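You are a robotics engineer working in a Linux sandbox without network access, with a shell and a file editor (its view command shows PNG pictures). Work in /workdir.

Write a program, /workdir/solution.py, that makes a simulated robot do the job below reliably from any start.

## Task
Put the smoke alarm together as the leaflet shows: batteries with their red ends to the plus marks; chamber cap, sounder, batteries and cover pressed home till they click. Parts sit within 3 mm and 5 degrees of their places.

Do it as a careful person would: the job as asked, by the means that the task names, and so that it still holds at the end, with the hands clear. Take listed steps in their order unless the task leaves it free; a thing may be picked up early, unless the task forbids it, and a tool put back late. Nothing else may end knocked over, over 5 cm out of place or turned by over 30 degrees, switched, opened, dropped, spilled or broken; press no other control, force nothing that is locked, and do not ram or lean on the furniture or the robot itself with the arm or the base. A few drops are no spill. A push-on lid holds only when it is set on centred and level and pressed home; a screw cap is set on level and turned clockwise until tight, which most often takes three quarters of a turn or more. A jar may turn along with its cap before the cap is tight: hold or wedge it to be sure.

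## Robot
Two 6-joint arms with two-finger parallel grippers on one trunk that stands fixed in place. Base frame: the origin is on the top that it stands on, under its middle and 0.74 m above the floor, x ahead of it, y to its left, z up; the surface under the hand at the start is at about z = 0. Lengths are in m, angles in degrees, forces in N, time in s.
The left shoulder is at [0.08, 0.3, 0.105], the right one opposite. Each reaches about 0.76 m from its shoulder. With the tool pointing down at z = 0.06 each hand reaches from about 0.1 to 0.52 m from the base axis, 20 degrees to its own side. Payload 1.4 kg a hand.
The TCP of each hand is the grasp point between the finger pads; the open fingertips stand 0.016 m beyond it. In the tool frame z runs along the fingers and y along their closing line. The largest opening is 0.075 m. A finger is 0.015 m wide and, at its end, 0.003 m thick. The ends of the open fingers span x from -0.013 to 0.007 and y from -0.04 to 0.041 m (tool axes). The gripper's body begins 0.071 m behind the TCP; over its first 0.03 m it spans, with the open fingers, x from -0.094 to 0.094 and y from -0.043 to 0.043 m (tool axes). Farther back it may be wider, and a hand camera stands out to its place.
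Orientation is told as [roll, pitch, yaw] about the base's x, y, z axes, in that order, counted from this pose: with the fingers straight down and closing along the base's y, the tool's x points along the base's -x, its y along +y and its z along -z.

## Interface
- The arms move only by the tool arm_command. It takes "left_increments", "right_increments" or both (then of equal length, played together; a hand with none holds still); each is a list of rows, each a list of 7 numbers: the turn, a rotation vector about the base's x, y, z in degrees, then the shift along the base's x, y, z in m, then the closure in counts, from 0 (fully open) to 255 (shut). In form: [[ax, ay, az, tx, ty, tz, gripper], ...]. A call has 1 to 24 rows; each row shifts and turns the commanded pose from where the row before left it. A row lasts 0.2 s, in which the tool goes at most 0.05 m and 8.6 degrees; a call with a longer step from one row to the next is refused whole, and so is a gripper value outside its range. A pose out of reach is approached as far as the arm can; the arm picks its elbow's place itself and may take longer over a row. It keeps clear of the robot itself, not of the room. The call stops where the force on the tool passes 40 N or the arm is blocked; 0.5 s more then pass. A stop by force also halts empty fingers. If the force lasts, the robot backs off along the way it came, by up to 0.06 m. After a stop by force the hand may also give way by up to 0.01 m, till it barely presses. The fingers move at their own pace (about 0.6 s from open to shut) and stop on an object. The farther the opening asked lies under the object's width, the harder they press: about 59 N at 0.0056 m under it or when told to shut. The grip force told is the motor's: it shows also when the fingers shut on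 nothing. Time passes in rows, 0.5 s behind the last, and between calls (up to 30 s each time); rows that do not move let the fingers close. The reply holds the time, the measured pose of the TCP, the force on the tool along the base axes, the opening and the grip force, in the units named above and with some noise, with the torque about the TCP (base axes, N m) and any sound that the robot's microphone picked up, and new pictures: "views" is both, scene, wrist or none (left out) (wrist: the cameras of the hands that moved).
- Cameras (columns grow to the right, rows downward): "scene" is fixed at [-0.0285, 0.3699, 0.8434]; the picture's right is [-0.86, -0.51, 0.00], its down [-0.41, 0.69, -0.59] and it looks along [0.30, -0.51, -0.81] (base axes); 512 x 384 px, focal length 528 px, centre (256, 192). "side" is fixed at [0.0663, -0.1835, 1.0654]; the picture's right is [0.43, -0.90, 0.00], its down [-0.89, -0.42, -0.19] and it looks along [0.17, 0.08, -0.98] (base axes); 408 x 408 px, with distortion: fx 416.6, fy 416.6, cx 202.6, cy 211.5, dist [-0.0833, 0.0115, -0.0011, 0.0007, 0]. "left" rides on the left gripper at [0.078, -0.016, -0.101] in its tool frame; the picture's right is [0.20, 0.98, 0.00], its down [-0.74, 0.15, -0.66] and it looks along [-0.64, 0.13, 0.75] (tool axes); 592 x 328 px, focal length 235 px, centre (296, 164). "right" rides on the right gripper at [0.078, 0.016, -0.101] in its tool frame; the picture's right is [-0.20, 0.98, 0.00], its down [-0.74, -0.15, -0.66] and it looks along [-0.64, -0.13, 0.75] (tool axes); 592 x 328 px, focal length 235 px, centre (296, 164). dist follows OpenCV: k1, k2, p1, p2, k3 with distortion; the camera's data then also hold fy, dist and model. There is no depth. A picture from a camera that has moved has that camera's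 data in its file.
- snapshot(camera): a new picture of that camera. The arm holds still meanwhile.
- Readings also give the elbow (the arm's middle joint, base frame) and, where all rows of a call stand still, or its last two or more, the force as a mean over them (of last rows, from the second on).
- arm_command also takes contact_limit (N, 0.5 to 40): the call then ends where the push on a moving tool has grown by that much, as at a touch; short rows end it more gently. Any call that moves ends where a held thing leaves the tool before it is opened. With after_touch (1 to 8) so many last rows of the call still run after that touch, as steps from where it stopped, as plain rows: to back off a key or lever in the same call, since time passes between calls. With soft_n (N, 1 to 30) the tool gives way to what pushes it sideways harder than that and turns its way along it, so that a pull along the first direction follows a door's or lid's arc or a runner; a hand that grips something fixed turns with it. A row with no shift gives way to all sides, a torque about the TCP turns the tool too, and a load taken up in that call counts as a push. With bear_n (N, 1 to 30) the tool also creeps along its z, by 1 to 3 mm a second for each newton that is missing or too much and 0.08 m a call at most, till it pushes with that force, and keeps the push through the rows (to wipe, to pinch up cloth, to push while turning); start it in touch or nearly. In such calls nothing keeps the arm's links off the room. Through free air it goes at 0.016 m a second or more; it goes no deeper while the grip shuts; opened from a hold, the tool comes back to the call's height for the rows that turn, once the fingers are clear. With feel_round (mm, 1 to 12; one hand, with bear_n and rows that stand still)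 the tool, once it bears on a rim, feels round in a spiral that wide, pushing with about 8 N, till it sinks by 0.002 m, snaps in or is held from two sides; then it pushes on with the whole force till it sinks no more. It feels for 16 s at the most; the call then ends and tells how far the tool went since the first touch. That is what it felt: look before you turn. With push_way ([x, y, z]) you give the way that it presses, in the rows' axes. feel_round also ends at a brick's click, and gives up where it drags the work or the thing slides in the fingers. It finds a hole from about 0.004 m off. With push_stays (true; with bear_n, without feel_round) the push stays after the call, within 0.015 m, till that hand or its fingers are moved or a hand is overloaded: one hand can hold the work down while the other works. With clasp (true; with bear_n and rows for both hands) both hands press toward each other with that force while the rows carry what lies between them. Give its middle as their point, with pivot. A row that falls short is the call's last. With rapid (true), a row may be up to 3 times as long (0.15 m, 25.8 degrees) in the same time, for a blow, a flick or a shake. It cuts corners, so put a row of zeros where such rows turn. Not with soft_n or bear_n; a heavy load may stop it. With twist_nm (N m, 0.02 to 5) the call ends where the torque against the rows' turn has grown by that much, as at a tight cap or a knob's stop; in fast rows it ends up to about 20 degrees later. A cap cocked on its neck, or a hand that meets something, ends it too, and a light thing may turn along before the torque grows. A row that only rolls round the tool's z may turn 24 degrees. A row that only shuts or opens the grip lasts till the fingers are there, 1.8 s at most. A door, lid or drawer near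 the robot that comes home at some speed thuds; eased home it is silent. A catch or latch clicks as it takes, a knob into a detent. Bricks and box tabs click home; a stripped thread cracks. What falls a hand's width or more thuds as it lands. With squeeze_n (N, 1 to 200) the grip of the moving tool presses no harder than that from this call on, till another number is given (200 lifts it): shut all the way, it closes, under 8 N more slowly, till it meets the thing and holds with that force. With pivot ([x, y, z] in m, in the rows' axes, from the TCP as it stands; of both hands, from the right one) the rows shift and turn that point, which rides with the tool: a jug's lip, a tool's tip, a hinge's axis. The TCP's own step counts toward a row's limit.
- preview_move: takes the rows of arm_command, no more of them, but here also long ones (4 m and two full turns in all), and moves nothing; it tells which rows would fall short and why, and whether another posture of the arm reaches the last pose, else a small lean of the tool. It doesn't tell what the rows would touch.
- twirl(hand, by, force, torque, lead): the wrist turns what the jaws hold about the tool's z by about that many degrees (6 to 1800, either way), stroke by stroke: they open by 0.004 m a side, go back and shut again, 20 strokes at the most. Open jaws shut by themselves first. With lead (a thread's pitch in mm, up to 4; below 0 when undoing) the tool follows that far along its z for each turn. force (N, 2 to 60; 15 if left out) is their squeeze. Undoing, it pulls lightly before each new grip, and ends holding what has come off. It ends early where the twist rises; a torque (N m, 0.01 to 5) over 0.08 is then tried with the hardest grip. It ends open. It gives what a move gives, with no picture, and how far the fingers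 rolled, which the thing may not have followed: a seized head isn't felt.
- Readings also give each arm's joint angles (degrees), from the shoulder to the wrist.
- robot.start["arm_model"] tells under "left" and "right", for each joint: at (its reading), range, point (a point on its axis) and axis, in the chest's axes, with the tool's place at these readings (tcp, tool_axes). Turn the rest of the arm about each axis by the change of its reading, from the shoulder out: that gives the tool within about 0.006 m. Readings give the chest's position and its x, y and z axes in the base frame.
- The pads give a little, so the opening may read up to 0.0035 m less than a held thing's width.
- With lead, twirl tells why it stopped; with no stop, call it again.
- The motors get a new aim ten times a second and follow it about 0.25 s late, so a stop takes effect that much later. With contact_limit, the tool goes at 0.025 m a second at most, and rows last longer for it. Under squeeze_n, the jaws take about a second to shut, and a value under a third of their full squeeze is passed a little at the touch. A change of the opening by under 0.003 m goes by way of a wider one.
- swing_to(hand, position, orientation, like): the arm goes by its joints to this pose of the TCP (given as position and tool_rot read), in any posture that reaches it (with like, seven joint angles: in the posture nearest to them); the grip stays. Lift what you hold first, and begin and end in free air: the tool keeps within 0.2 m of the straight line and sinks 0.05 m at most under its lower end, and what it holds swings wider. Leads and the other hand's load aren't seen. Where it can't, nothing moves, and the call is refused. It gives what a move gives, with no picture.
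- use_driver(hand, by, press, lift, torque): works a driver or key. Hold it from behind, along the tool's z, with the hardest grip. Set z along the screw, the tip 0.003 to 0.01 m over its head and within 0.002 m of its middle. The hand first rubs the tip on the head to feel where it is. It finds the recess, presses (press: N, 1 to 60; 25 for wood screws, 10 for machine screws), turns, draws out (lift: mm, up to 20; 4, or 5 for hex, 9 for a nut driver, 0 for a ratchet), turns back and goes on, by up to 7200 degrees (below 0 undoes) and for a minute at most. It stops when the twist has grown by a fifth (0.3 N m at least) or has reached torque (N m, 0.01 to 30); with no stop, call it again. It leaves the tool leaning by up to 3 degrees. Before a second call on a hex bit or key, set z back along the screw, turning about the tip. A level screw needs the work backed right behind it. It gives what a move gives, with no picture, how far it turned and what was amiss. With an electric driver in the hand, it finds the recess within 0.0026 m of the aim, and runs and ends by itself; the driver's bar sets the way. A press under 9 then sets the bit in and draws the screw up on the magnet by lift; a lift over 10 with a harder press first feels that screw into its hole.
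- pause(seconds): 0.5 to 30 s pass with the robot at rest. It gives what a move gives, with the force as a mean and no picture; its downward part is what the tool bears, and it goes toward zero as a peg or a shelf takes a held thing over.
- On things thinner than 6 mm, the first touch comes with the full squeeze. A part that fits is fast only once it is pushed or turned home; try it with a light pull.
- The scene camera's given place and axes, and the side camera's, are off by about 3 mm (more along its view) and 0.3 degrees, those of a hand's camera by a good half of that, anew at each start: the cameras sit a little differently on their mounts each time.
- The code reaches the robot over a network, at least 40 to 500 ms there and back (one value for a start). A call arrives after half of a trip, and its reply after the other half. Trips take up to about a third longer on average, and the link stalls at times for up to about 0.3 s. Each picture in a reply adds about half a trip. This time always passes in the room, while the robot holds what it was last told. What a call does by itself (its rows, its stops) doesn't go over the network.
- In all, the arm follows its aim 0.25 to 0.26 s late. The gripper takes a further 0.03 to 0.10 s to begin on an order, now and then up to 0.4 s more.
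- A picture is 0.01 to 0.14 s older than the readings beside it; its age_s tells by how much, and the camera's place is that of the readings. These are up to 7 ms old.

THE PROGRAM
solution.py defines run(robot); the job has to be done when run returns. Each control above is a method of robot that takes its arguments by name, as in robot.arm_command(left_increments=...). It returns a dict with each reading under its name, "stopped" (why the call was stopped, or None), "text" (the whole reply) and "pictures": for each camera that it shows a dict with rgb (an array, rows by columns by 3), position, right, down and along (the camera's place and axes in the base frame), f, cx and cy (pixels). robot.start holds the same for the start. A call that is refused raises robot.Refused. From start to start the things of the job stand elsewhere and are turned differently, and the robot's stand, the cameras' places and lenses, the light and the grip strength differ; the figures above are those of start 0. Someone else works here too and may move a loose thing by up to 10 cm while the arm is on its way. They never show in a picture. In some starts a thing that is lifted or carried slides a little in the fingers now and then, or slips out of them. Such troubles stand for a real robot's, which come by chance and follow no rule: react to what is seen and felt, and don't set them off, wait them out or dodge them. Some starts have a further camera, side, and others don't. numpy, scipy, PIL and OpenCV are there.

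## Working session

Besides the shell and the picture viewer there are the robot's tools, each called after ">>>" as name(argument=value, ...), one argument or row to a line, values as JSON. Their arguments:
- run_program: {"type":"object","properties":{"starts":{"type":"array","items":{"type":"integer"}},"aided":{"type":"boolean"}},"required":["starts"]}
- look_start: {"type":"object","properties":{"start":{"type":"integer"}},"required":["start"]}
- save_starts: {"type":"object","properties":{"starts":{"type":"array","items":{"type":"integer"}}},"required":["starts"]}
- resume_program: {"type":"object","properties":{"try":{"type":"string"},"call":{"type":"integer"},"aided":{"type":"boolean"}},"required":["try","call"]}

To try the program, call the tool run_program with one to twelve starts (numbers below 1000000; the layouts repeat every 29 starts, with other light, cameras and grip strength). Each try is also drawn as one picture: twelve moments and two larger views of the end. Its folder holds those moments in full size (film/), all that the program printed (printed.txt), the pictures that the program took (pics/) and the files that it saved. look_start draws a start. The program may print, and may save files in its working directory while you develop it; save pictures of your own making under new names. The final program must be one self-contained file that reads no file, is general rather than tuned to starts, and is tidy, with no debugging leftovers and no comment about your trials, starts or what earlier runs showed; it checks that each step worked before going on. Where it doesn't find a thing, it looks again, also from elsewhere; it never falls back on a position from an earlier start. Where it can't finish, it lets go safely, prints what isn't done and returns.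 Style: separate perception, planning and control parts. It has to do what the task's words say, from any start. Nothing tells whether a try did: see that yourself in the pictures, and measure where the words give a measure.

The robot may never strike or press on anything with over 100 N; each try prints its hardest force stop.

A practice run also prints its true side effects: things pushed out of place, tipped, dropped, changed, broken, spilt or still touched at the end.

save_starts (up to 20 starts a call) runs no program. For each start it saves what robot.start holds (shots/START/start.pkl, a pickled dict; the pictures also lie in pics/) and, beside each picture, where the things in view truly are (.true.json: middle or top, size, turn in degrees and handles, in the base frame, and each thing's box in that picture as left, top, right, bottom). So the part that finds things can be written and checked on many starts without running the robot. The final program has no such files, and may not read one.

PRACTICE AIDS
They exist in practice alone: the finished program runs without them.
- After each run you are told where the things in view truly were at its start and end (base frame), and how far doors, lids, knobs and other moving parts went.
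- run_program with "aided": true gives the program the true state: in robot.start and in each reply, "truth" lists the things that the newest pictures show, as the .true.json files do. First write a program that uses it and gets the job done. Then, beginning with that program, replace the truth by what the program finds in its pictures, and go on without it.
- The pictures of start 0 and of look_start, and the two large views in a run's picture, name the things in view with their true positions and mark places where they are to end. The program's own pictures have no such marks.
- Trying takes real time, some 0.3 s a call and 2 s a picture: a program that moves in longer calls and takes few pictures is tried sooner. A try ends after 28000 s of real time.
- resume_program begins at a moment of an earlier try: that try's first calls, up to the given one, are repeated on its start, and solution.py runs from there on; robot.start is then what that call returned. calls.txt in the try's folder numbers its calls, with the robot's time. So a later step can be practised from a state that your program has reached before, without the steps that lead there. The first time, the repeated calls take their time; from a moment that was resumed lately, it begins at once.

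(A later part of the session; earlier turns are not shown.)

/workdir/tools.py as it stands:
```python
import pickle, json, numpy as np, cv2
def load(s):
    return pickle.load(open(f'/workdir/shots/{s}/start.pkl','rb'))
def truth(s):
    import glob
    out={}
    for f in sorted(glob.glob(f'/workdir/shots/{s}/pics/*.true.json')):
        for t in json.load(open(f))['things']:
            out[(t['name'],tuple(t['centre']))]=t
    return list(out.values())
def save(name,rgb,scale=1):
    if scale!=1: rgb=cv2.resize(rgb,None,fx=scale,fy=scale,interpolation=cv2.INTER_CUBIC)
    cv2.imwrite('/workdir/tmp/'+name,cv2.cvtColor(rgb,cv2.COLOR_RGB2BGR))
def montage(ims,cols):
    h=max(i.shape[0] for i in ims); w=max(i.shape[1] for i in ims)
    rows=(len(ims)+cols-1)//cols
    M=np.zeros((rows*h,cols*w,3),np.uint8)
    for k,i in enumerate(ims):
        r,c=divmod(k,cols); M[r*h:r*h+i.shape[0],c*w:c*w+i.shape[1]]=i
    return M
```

>>> run_program(
  starts=[319,320,321,322,323,324,325,326,327,328,329,330],
)

```text
start 319: the program ran to its end; ended at 502 s after 333 calls; force stops 0; side effects: none; picture: runs/030_start319/film.png
truly, at the start (base frame, m): circuit board middle [0.252, -0.23, 0.013], turned 44.0 degrees; insect screen middle [0.095, -0.014, 0.005], turned 168.0 degrees; red test plunger middle [0.225, 0.164, 0.022], turned -65.0 degrees; chamber cap middle [0.202, 0.113, 0.006], turned 44.0 degrees; sounder middle [0.397, 0.027, 0.008], turned -58.0 degrees; blue battery middle [0.286, -0.334, 0.007], turned 104.0 degrees; blue battery middle [0.531, -0.083, 0.007], turned 51.0 degrees; alarm cover middle [0.594, -0.237, 0.027], turned 132.0 degrees; battery rest middle [0.382, -0.219, 0.006], turned -45.0 degrees; leaflet middle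 [0.529, 0.136, 0.133], turned -46.0 degrees
truly, at the end (base frame, m): circuit board middle [0.291, -0.049, 0.043], turned -45.0 degrees; insect screen middle [0.315, -0.072, 0.042], turned -164.0 degrees; red test plunger middle [0.291, -0.049, 0.058], turned -48.0 degrees; chamber cap middle [0.313, -0.072, 0.053], turned 118.0 degrees; sounder middle [0.268, -0.027, 0.04], turned 46.0 degrees; blue battery middle [0.259, -0.081, 0.037], turned -44.0 degrees; blue battery middle [0.321, -0.018, 0.037], turned -46.0 degrees; alarm cover middle [0.29, -0.049, 0.049], turned -153.0 degrees; battery rest middle [0.382, -0.219, 0.006], turned -45.0 degrees; leaflet middle [0.529, 0.136, 0.133], turned -46.0 degrees
The smoke alarm is assembled.

start 320: the program ran to its end; ended at 703 s after 403 calls; force stops 0; side effects: none; picture: runs/030_start320/film.png
truly, at the start (base frame, m): circuit board middle [0.107, 0.13, 0.013], turned -162.0 degrees; insect screen middle [0.387, 0.087, 0.005], turned 6.0 degrees; red test plunger middle [0.335, 0.31, 0.022], turned -160.0 degrees; chamber cap middle [0.291, 0.112, 0.006], turned -147.0 degrees; sounder middle [0.081, -0.018, 0.008], turned 119.0 degrees; blue battery middle [0.438, -0.081, 0.007], turned -172.0 degrees; blue battery middle [0.135, -0.186, 0.007], turned 51.0 degrees; alarm cover middle [0.494, -0.33, 0.027], turned -163.0 degrees; battery rest middle [0.265, -0.275, 0.006], turned -90.0 degrees; leaflet middle [0.617, -0.011, 0.133], turned -90.0 degrees
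truly, at the end (base frame, m): circuit board middle [0.321, -0.091, 0.043], turned -90.0 degrees; insect screen middle [0.322, -0.123, 0.042], turned -85.0 degrees; red test plunger middle [0.32, -0.091, 0.058], turned 142.0 degrees; chamber cap middle [0.321, -0.123, 0.053], turned -86.0 degrees; sounder middle [0.321, -0.059, 0.04], turned -165.0 degrees; blue battery middle [0.364, -0.09, 0.037], turned -90.0 degrees; blue battery middle [0.276, -0.09, 0.037], turned -91.0 degrees; alarm cover middle [0.32, -0.09, 0.049], turned -147.0 degrees; battery rest middle [0.265, -0.275, 0.006], turned -90.0 degrees
The smoke alarm is assembled.

start 321: the program ran to its end; ended at 689 s after 428 calls; force stops 0; side effects: none; picture: runs/030_start321/film.png
truly, at the start (base frame, m): circuit board middle [0.188, 0.152, 0.013], turned -26.0 degrees; insect screen middle [0.375, 0.058, 0.005], turned -43.0 degrees; red test plunger middle [0.276, 0.25, 0.022], turned -104.0 degrees; chamber cap middle [0.374, 0.156, 0.006], turned 153.0 degrees; sounder middle [0.121, 0.054, 0.008], turned -96.0 degrees; blue battery middle [0.35, -0.262, 0.007], turned 56.0 degrees; blue battery middle [0.126, -0.054, 0.007], turned 177.0 degrees; alarm cover middle [0.362, -0.42, 0.027], turned 162.0 degrees; battery rest middle [0.265, -0.275, 0.006], turned -90.0 degrees; leaflet middle [0.56, -0.079, 0.133], turned -92.0 degrees
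truly, at the end (base frame, m): circuit board middle [0.321, -0.09, 0.043], turned -90.0 degrees; insect screen middle [0.322, -0.122, 0.042], turned -118.0 degrees; red test plunger middle [0.321, -0.09, 0.058], turned -166.0 degrees; chamber cap middle [0.321, -0.122, 0.053], turned -176.0 degrees; sounder middle [0.321, -0.058, 0.04], turned -141.0 degrees; blue battery middle [0.364, -0.09, 0.037], turned -90.0 degrees; blue battery middle [0.276, -0.09, 0.037], turned -91.0 degrees; alarm cover middle [0.32, -0.09, 0.049], turned -122.0 degrees; battery rest middle [0.265, -0.275, 0.006], turned -90.0 degrees
Setback: the chamber cap seems to be out of reach.
The smoke alarm is assembled.

start 322: the program ran to its end; ended at 563 s after 353 calls; force stops 0; side effects: none; picture: runs/030_start322/film.png
truly, at the start (base frame, m): circuit board middle [0.294, 0.001, 0.013], turned -66.0 degrees; insect screen middle [0.184, -0.26, 0.005], turned -83.0 degrees; red test plunger middle [0.177, 0.164, 0.022], turned -141.0 degrees; chamber cap middle [0.44, 0.053, 0.006], turned -121.0 degrees; sounder middle [0.452, -0.339, 0.008], turned 1.0 degrees; blue battery middle [0.428, -0.398, 0.007], turned 68.0 degrees; blue battery middle [0.332, -0.425, 0.011], turned 127.0 degrees; alarm cover middle [0.427, -0.658, 0.027], turned -21.0 degrees; battery rest middle [0.317, -0.478, 0.006], turned -78.0 degrees; leaflet middle [0.603, -0.144, 0.133], turned -87.0 degrees
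truly, at the end (base frame, m): circuit board middle [0.321, -0.241, 0.043], turned -90.0 degrees; insect screen middle [0.321, -0.272, 0.042], turned -9.0 degrees; red test plunger middle [0.32, -0.241, 0.058], turned -176.0 degrees; sounder middle [0.321, -0.209, 0.04], turned 91.0 degrees; blue battery middle [0.364, -0.24, 0.037], turned -91.0 degrees; blue battery middle [0.276, -0.24, 0.038], turned -91.0 degrees; alarm cover middle [0.32, -0.24, 0.049], turned -37.0 degrees; battery rest middle [0.317, -0.478, 0.006], turned -78.0 degrees
Setback: the circuit board lies otherwise than thought.
Setback: there is no free way for the right arm.
The smoke alarm is assembled.

start 323: the program ran to its end; ended at 516 s after 317 calls; force stops 0; side effects: none; picture: runs/030_start323/film.png
truly, at the start (base frame, m): circuit board middle [0.48, 0.015, 0.013], turned 166.0 degrees; insect screen middle [0.144, -0.084, 0.005], turned -27.0 degrees; red test plunger middle [0.457, -0.073, 0.022], turned 55.0 degrees; chamber cap middle [0.343, 0.083, 0.006], turned -125.0 degrees; sounder middle [0.328, 0.151, 0.008], turned -165.0 degrees; blue battery middle [0.282, -0.044, 0.007], turned 102.0 degrees; blue battery middle [0.126, -0.156, 0.007], turned 21.0 degrees; alarm cover middle [0.379, -0.525, 0.027], turned -91.0 degrees; battery rest middle [0.265, -0.375, 0.006], turned -90.0 degrees; leaflet middle [0.618, -0.268, 0.133], turned -90.0 degrees
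truly, at the end (base frame, m): circuit board middle [0.321, -0.191, 0.043], turned -90.0 degrees; insect screen middle [0.322, -0.223, 0.042], turned -29.0 degrees; red test plunger middle [0.32, -0.191, 0.058], turned 94.0 degrees; chamber cap middle [0.321, -0.223, 0.053], turned 83.0 degrees; sounder middle [0.321, -0.159, 0.04], turned 164.0 degrees; blue battery middle [0.364, -0.19, 0.038], turned -90.0 degrees; blue battery middle [0.276, -0.19, 0.037], turned -90.0 degrees; alarm cover middle [0.32, -0.19, 0.049], turned -108.0 degrees; battery rest middle [0.265, -0.375, 0.006], turned -90.0 degrees; leaflet middle [0.618, -0.268, 0.133], turned -90.0 degrees
The smoke alarm is assembled.

start 324: the program ran to its end; ended at 588 s after 360 calls; force stops 0; side effects: none; picture: runs/030_start324/film.png
truly, at the start (base frame, m): circuit board middle [0.247, 0.485, 0.013], turned -113.0 degrees; insect screen middle [0.407, 0.461, 0.005], turned 108.0 degrees; red test plunger middle [0.222, 0.394, 0.022], turned 165.0 degrees; chamber cap middle [0.174, 0.601, 0.006], turned 155.0 degrees; sounder middle [0.34, 0.431, 0.008], turned 67.0 degrees; blue battery middle [0.447, 0.04, 0.007], turned 33.0 degrees; blue battery middle [0.144, 0.204, 0.007], turned 95.0 degrees; alarm cover middle [0.277, -0.177, 0.027], turned -153.0 degrees; battery rest middle [0.265, 0.025, 0.006], turned -90.0 degrees
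truly, at the end (base frame, m): circuit board middle [0.319, 0.21, 0.043], turned -90.0 degrees; insect screen middle [0.319, 0.177, 0.042], turned 31.0 degrees; red test plunger middle [0.319, 0.21, 0.058], turned 46.0 degrees; chamber cap middle [0.319, 0.178, 0.053], turned 49.0 degrees; sounder middle [0.319, 0.242, 0.04], turned 67.0 degrees; blue battery middle [0.364, 0.21, 0.037], turned -90.0 degrees; blue battery middle [0.276, 0.21, 0.038], turned -90.0 degrees; alarm cover middle [0.32, 0.21, 0.049], turned 131.0 degrees; battery rest middle [0.265, 0.025, 0.006], turned -90.0 degrees; white pizza box lid flap middle [0.21, -0.682, 0.002], turned to 0.0 degrees (shut 90.0, open 0.0); leaflet middle [0.592, 0.326, 0.133], turned -96.0 degrees
truly, parts that move: white pizza box lid flap turns from 90 (shut) to 0 (open) degrees: 0 at the start, 0 to 0 on the way, 0 at the end
Setback: the battery lies otherwise than thought.
The smoke alarm is assembled.

start 325: the program ran to its end; ended at 856 s after 519 calls; force stops 0; side effects: none; picture: runs/030_start325/film.png
truly, at the start (base frame, m): circuit board middle [0.27, 0.459, 0.013], turned -135.0 degrees; insect screen middle [0.428, 0.546, 0.005], turned -104.0 degrees; red test plunger middle [0.175, 0.555, 0.022], turned 122.0 degrees; chamber cap middle [0.159, 0.258, 0.006], turned -84.0 degrees; sounder middle [0.161, 0.13, 0.008], turned -7.0 degrees; blue battery middle [0.364, 0.013, 0.013], turned -179.0 degrees; blue battery middle [0.146, -0.088, 0.007], turned -91.0 degrees; alarm cover middle [0.401, -0.19, 0.027], turned -18.0 degrees; leaflet middle [0.587, 0.28, 0.133], turned -78.0 degrees; battery rest middle [0.332, 0.04, 0.006], turned -84.0 degrees
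truly, at the end (base frame, m): circuit board middle [0.32, 0.209, 0.043], turned -90.0 degrees; insect screen middle [0.32, 0.177, 0.042], turned -132.0 degrees; red test plunger middle [0.32, 0.209, 0.058], turned -44.0 degrees; chamber cap middle [0.319, 0.177, 0.053], turned -130.0 degrees; sounder middle [0.32, 0.241, 0.04], turned 82.0 degrees; blue battery middle [0.364, 0.21, 0.037], turned -89.0 degrees; alarm cover middle [0.32, 0.21, 0.049], turned 42.0 degrees; battery rest middle [0.336, 0.034, 0.006], turned -96.0 degrees; white pizza box lid flap middle [0.21, -0.682, 0.002], turned to 0.0 degrees (shut 90.0, open 0.0); leaflet middle [0.587, 0.28, 0.133], turned -78.0 degrees
truly, parts that move: white pizza box lid flap turns from 90 (shut) to 0 (open) degrees: 0 at the start, 0 to 0 on the way, 0 at the end
Setback: the insect screen lies otherwise than thought.
Setback: the battery does not go in.
The smoke alarm is assembled.

start 326: the program ran to its end; ended at 583 s after 366 calls; force stops 0; side effects: none; picture: runs/030_start326/film.png
truly, at the start (base frame, m): circuit board middle [0.379, 0.615, 0.013], turned -34.0 degrees; insect screen middle [0.345, 0.469, 0.005], turned 16.0 degrees; red test plunger middle [0.208, 0.338, 0.022], turned 128.0 degrees; chamber cap middle [0.57, 0.414, 0.006], turned -90.0 degrees; sounder middle [0.313, 0.402, 0.008], turned -141.0 degrees; blue battery middle [0.098, -0.005, 0.007], turned -140.0 degrees; blue battery middle [0.135, 0.174, 0.007], turned 112.0 degrees; alarm cover middle [0.438, -0.205, 0.027], turned 128.0 degrees; battery rest middle [0.265, 0.025, 0.006], turned -90.0 degrees
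truly, at the end (base frame, m): circuit board middle [0.32, 0.211, 0.043], turned -90.0 degrees; insect screen middle [0.32, 0.178, 0.042], turned -60.0 degrees; red test plunger middle [0.32, 0.211, 0.058], turned 7.0 degrees; chamber cap middle [0.32, 0.179, 0.053], turned 58.0 degrees; sounder middle [0.32, 0.243, 0.04], turned -128.0 degrees; blue battery middle [0.276, 0.21, 0.038], turned -90.0 degrees; blue battery middle [0.364, 0.21, 0.037], turned -90.0 degrees; alarm cover middle [0.32, 0.21, 0.049], turned -127.0 degrees; battery rest middle [0.265, 0.025, 0.006], turned -90.0 degrees; white pizza box lid flap middle [0.21, -0.682, 0.002], turned to 0.0 degrees (shut 90.0, open 0.0)
truly, parts that move: white pizza box lid flap turns from 90 (shut) to 0 (open) degrees: 0 at the start, 0 to 0 on the way, 0 at the end
The smoke alarm is assembled.

start 327: the program ran to its end; ended at 558 s after 365 calls; force stops 0; side effects: none; picture: runs/030_start327/film.png
truly, at the start (base frame, m): circuit board middle [0.391, 0.221, 0.013], turned -151.0 degrees; insect screen middle [0.433, 0.075, 0.005], turned 120.0 degrees; red test plunger middle [0.22, 0.217, 0.022], turned -91.0 degrees; chamber cap middle [0.326, 0.11, 0.006], turned -139.0 degrees; sounder middle [0.113, -0.036, 0.008], turned 3.0 degrees; blue battery middle [0.444, -0.308, 0.007], turned -124.0 degrees; blue battery middle [0.108, -0.128, 0.007], turned 154.0 degrees; alarm cover middle [0.313, -0.44, 0.027], turned -23.0 degrees; battery rest middle [0.265, -0.275, 0.006], turned -90.0 degrees; leaflet middle [0.6, -0.031, 0.133], turned -95.0 degrees
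truly, at the end (base frame, m): circuit board middle [0.321, -0.091, 0.043], turned -90.0 degrees; insect screen middle [0.321, -0.122, 0.042], turned 136.0 degrees; red test plunger middle [0.32, -0.091, 0.058], turned -136.0 degrees; chamber cap middle [0.321, -0.123, 0.053], turned 86.0 degrees; sounder middle [0.321, -0.059, 0.04], turned -27.0 degrees; blue battery middle [0.364, -0.09, 0.037], turned -90.0 degrees; blue battery middle [0.276, -0.09, 0.037], turned -90.0 degrees; alarm cover middle [0.32, -0.09, 0.049], turned 68.0 degrees; battery rest middle [0.265, -0.275, 0.006], turned -90.0 degrees
The smoke alarm is assembled.

start 328: the program ran to its end; ended at 999 s after 608 calls; force stops 0; side effects: none; picture: runs/030_start328/film.png
truly, at the start (base frame, m): circuit board middle [0.161, 0.153, 0.013], turned -129.0 degrees; insect screen middle [0.295, 0.195, 0.005], turned 163.0 degrees; red test plunger middle [0.249, 0.293, 0.022], turned -24.0 degrees; chamber cap middle [0.397, 0.113, 0.006], turned 151.0 degrees; sounder middle [0.392, -0.249, 0.008], turned 65.0 degrees; blue battery middle [0.442, -0.24, 0.007], turned -104.0 degrees; blue battery middle [0.154, -0.021, 0.007], turned 61.0 degrees; alarm cover middle [0.432, -0.52, 0.027], turned 161.0 degrees; battery rest middle [0.265, -0.275, 0.006], turned -90.0 degrees; leaflet middle [0.591, -0.14, 0.133], turned -89.0 degrees
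truly, at the end (base frame, m): circuit board middle [0.32, -0.09, 0.043], turned -91.0 degrees; insect screen middle [0.321, -0.122, 0.042], turned 88.0 degrees; red test plunger middle [0.249, 0.293, 0.022], turned -24.0 degrees; chamber cap middle [0.32, -0.122, 0.053], turned 136.0 degrees; sounder middle [0.392, -0.249, 0.008], turned 65.0 degrees; blue battery middle [0.442, -0.24, 0.007], turned -104.0 degrees; blue battery middle [0.154, -0.021, 0.007], turned 61.0 degrees; alarm cover middle [0.432, -0.52, 0.027], turned 161.0 degrees; battery rest middle [0.265, -0.275, 0.006], turned -90.0 degrees; leaflet middle [0.591, -0.14, 0.133], turned -89.0 degrees
Setback: the sounder is not where it was.
Setback: the sounder is not where it was.
Setback: the sounder is not where it was.
Setback: the sounder is not where it was.
Setback: the sounder is not where it was.
Setback: the sounder is not where it was.
Setback: the sounder is not where it was.
Setback: the sounder is not where it was.
Setback: the sounder is not where it was.
Setback: the sounder is not where it was.
Setback: the sounder is not where it was.
Setback: the sounder is not where it was.
Setback: the sounder is not where it was.
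Setback: the sounder is not where it was.
Setback: the sounder is not where it was.
Setback: the sounder is not where it was.
Setback: the sounder is not where it was.
Setback: the sounder is not where it was.
Setback: the sounder is not where it was.
Setback: the sounder is not where it was.
Setback: the sounder is not where it was.
Setback: the sounder is not where it was.
Setback: the sounder is not where it was.
Setback: the sounder is not where it was.
Stopped: the sounder could not be fitted. Not fitted: sounder, plunger, battery, battery, cover.

start 329: the program ran to its end; ended at 507 s after 302 calls; force stops 0; side effects: none; picture: runs/030_start329/film.png
truly, at the start (base frame, m): circuit board middle [0.218, 0.448, 0.013], turned 26.0 degrees; insect screen middle [0.279, 0.357, 0.005], turned 91.0 degrees; red test plunger middle [0.44, 0.423, 0.022], turned 62.0 degrees; chamber cap middle [0.416, 0.351, 0.006], turned -22.0 degrees; sounder middle [0.435, 0.262, 0.008], turned 80.0 degrees; blue battery middle [0.176, 0.334, 0.007], turned 135.0 degrees; blue battery middle [0.136, 0.03, 0.007], turned -4.0 degrees; alarm cover middle [0.318, -0.146, 0.027], turned 178.0 degrees; leaflet middle [0.577, 0.119, 0.133], turned -93.0 degrees; battery rest middle [0.265, 0.025, 0.006], turned -90.0 degrees; white pizza box lid flap middle [0.21, -0.682, 0.002], turned to 0.0 degrees (shut 90.0, open 0.0)
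truly, at the end (base frame, m): circuit board middle [0.321, 0.21, 0.043], turned -90.0 degrees; insect screen middle [0.321, 0.178, 0.042], turned 19.0 degrees; red test plunger middle [0.32, 0.21, 0.058], turned -42.0 degrees; chamber cap middle [0.321, 0.178, 0.053], turned -98.0 degrees; sounder middle [0.321, 0.242, 0.04], turned 64.0 degrees; blue battery middle [0.364, 0.21, 0.038], turned -89.0 degrees; blue battery middle [0.276, 0.21, 0.037], turned -90.0 degrees; alarm cover middle [0.32, 0.21, 0.049], turned -152.0 degrees; battery rest middle [0.265, 0.025, 0.006], turned -90.0 degrees; white pizza box lid flap middle [0.21, -0.682, 0.002], turned to 0.0 degrees (shut 90.0, open 0.0); leaflet middle [0.577, 0.119, 0.133], turned -93.0 degrees
truly, parts that move: white pizza box lid flap turns from 90 (shut) to 0 (open) degrees: 0 at the start, 0 to 0 on the way, 0 at the end
Setback: the insect screen lies otherwise than thought.
The smoke alarm is assembled.

start 330: the program ran to its end; ended at 718 s after 353 calls; force stops 0; side effects: none; picture: runs/030_start330/film.png
truly, at the start (base frame, m): circuit board middle [0.135, 0.179, 0.013], turned -10.0 degrees; insect screen middle [0.187, -0.104, 0.005], turned -2.0 degrees; red test plunger middle [0.451, -0.224, 0.022], turned 34.0 degrees; chamber cap middle [0.353, 0.011, 0.006], turned -23.0 degrees; sounder middle [0.366, 0.179, 0.008], turned 72.0 degrees; blue battery middle [0.192, -0.173, 0.007], turned 91.0 degrees; blue battery middle [0.355, -0.452, 0.007], turned -104.0 degrees; alarm cover middle [0.392, -0.624, 0.027], turned 14.0 degrees; battery rest middle [0.265, -0.425, 0.006], turned -90.0 degrees; leaflet middle [0.608, -0.164, 0.133], turned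 -86.0 degrees
truly, at the end (base frame, m): circuit board middle [0.321, -0.241, 0.043], turned -90.0 degrees; insect screen middle [0.321, -0.273, 0.042], turned -91.0 degrees; red test plunger middle [0.321, -0.24, 0.058], turned 81.0 degrees; chamber cap middle [0.321, -0.273, 0.053], turned -7.0 degrees; sounder middle [0.321, -0.209, 0.04], turned 12.0 degrees; blue battery middle [0.364, -0.24, 0.037], turned -90.0 degrees; blue battery middle [0.276, -0.24, 0.037], turned -90.0 degrees; alarm cover middle [0.32, -0.24, 0.049], turned -136.0 degrees; battery rest middle [0.265, -0.425, 0.006], turned -90.0 degrees
The smoke alarm is assembled.
```

```bash
cd /workdir; ls runs/030_start328/pics/*.png | sed 's#.*/##' | tr '\n' ' ' | cut -c1-1500; echo; python3 - <<'EOF'
from dv import *
fs=sorted(glob.glob('runs/030_start328/pics/*.png'))
fs=[f for f in fs if 150<=int(f.split('/')[-1][:3])<=260]
print([f.split('/')[-1] for f in fs])
ims=[]
for f in fs[-12:]:
    im=cv2.imread(f)[...,::-1].copy();cv2.putText(im,f.split('/')[-1],(5,20),0,.7,(255,255,0),2);ims.append(im)
save('a.png',montage(ims,3))
EOF
```

```text
000_left.png 000_right.png 000_scene.png 000_side.png 003_scene.png 004_side.png 008_right.png 012_right.png 017_right.png 021_right.png 026_right.png 029_right.png 031_right.png 037_right.png 042_right.png 044_right.png 054_right.png 056_right.png 066_right.png 068_right.png 078_right.png 081_right.png 088_left.png 091_left.png 097_left.png 102_left.png 107_left.png 109_left.png 111_left.png 118_left.png 122_left.png 140_right.png 142_right.png 144_right.png 149_right.png 152_right.png 154_right.png 165_right.png 169_right.png 173_right.png 175_right.png 177_right.png 187_right.png 191_right.png 193_right.png 204_right.png 211_right.png 214_right.png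 219_right.png 221_right.png 223_scene.png 224_side.png 228_right.png 229_scene.png 230_side.png 234_right.png 236_right.png 238_scene.png 239_side.png 243_right.png 244_scene.png 245_side.png 248_right.png 249_scene.png 250_side.png 254_right.png 256_right.png 258_scene.png 259_side.png 263_right.png 264_scene.png 265_side.png 269_right.png 271_right.png 273_scene.png 274_side.png 278_right.png 279_scene.png 280_side.png 283_right.png 284_scene.png 285_side.png 289_right.png 291_right.png 293_scene.png 294_side.png 298_right.png 299_scene.png 300_side.png 303_right.png 304_scene.png 305_side.png 309_right.png 311_right.png 313_scene.png 314_side.png 318_right.png 319_scene.png 320_side.png 324_right.png 326_right.png 328_scene.png 329_side.png 333_right.png 334_scene.png 335_side.png 338_right.png 339_scene.png 340_side.png 344_

['152_right.png', '154_right.png', '165_right.png', '169_right.png', '173_right.png', '175_right.png', '177_right.png', '187_right.png', '191_right.png', '193_right.png', '204_right.png', '211_right.png', '214_right.png', '219_right.png', '221_right.png', '223_scene.png', '224_side.png', '228_right.png', '229_scene.png', '230_side.png', '234_right.png', '236_right.png', '238_scene.png', '239_side.png', '243_right.png', '244_scene.png', '245_side.png', '248_right.png', '249_scene.png', '250_side.png', '254_right.png', '256_right.png', '258_scene.png', '259_side.png']
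```

View /workdir/tmp/a.png

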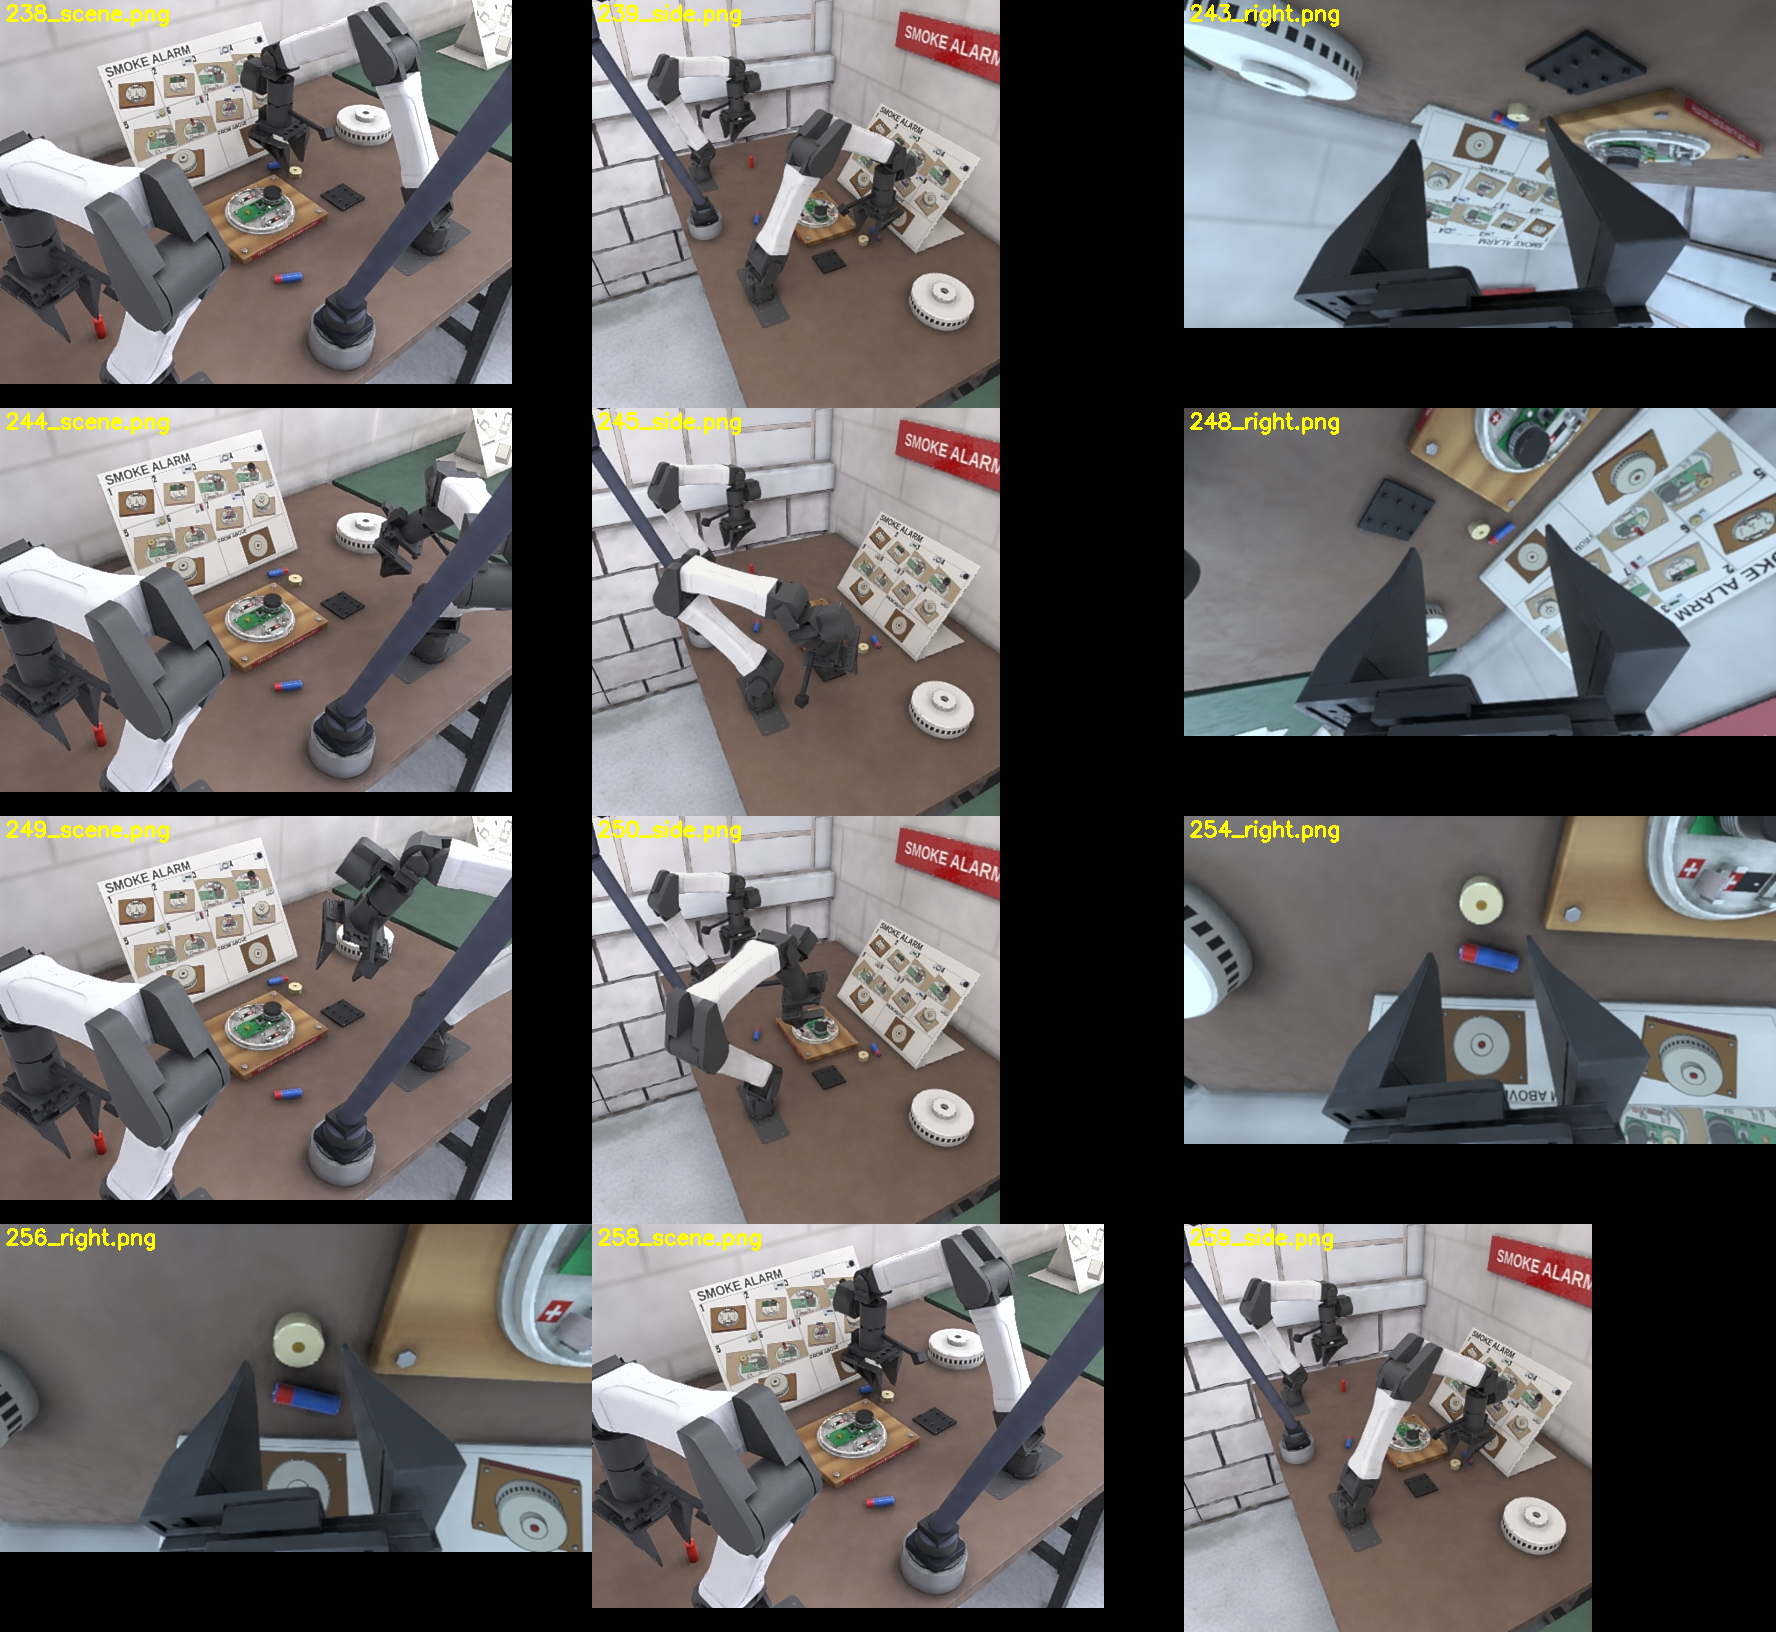

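```bash
cd /workdir && ls && wc -l src/* && ls runs | tail -5
```

```text
__pycache__
armlib.py
ba0.py
ba1.py
ba2.py
build.py
cal0.py
cal1.py
cal2.py
cal3.py
det0.py
det1.py
det2.py
dev.txt
devrun.py
dv.py
ed.py
fing.py
kin0.py
lv.py
p0.py
p1.py
p2.py
p3.py
p4.py
p5.py
pb.py
pics
q1.py
q10.py
q2.py
q3.py
q4.py
q5.py
q6.py
q7.py
q8.py
q9.py
runs
shots
solution.py
src
src_ctx7
start0
t8.py
t9.py
tmp
tools.py
v.py
vis0.py
      0 src/__pycache__
    286 src/a_geometry.py
    291 src/b_things.py
    428 src/c_perception.py
    412 src/d_planning.py
    211 src/e_control.py
    382 src/f_job.py
      4 src/notes.py
   2014 totalwc: src/__pycache__: Is a directory
```

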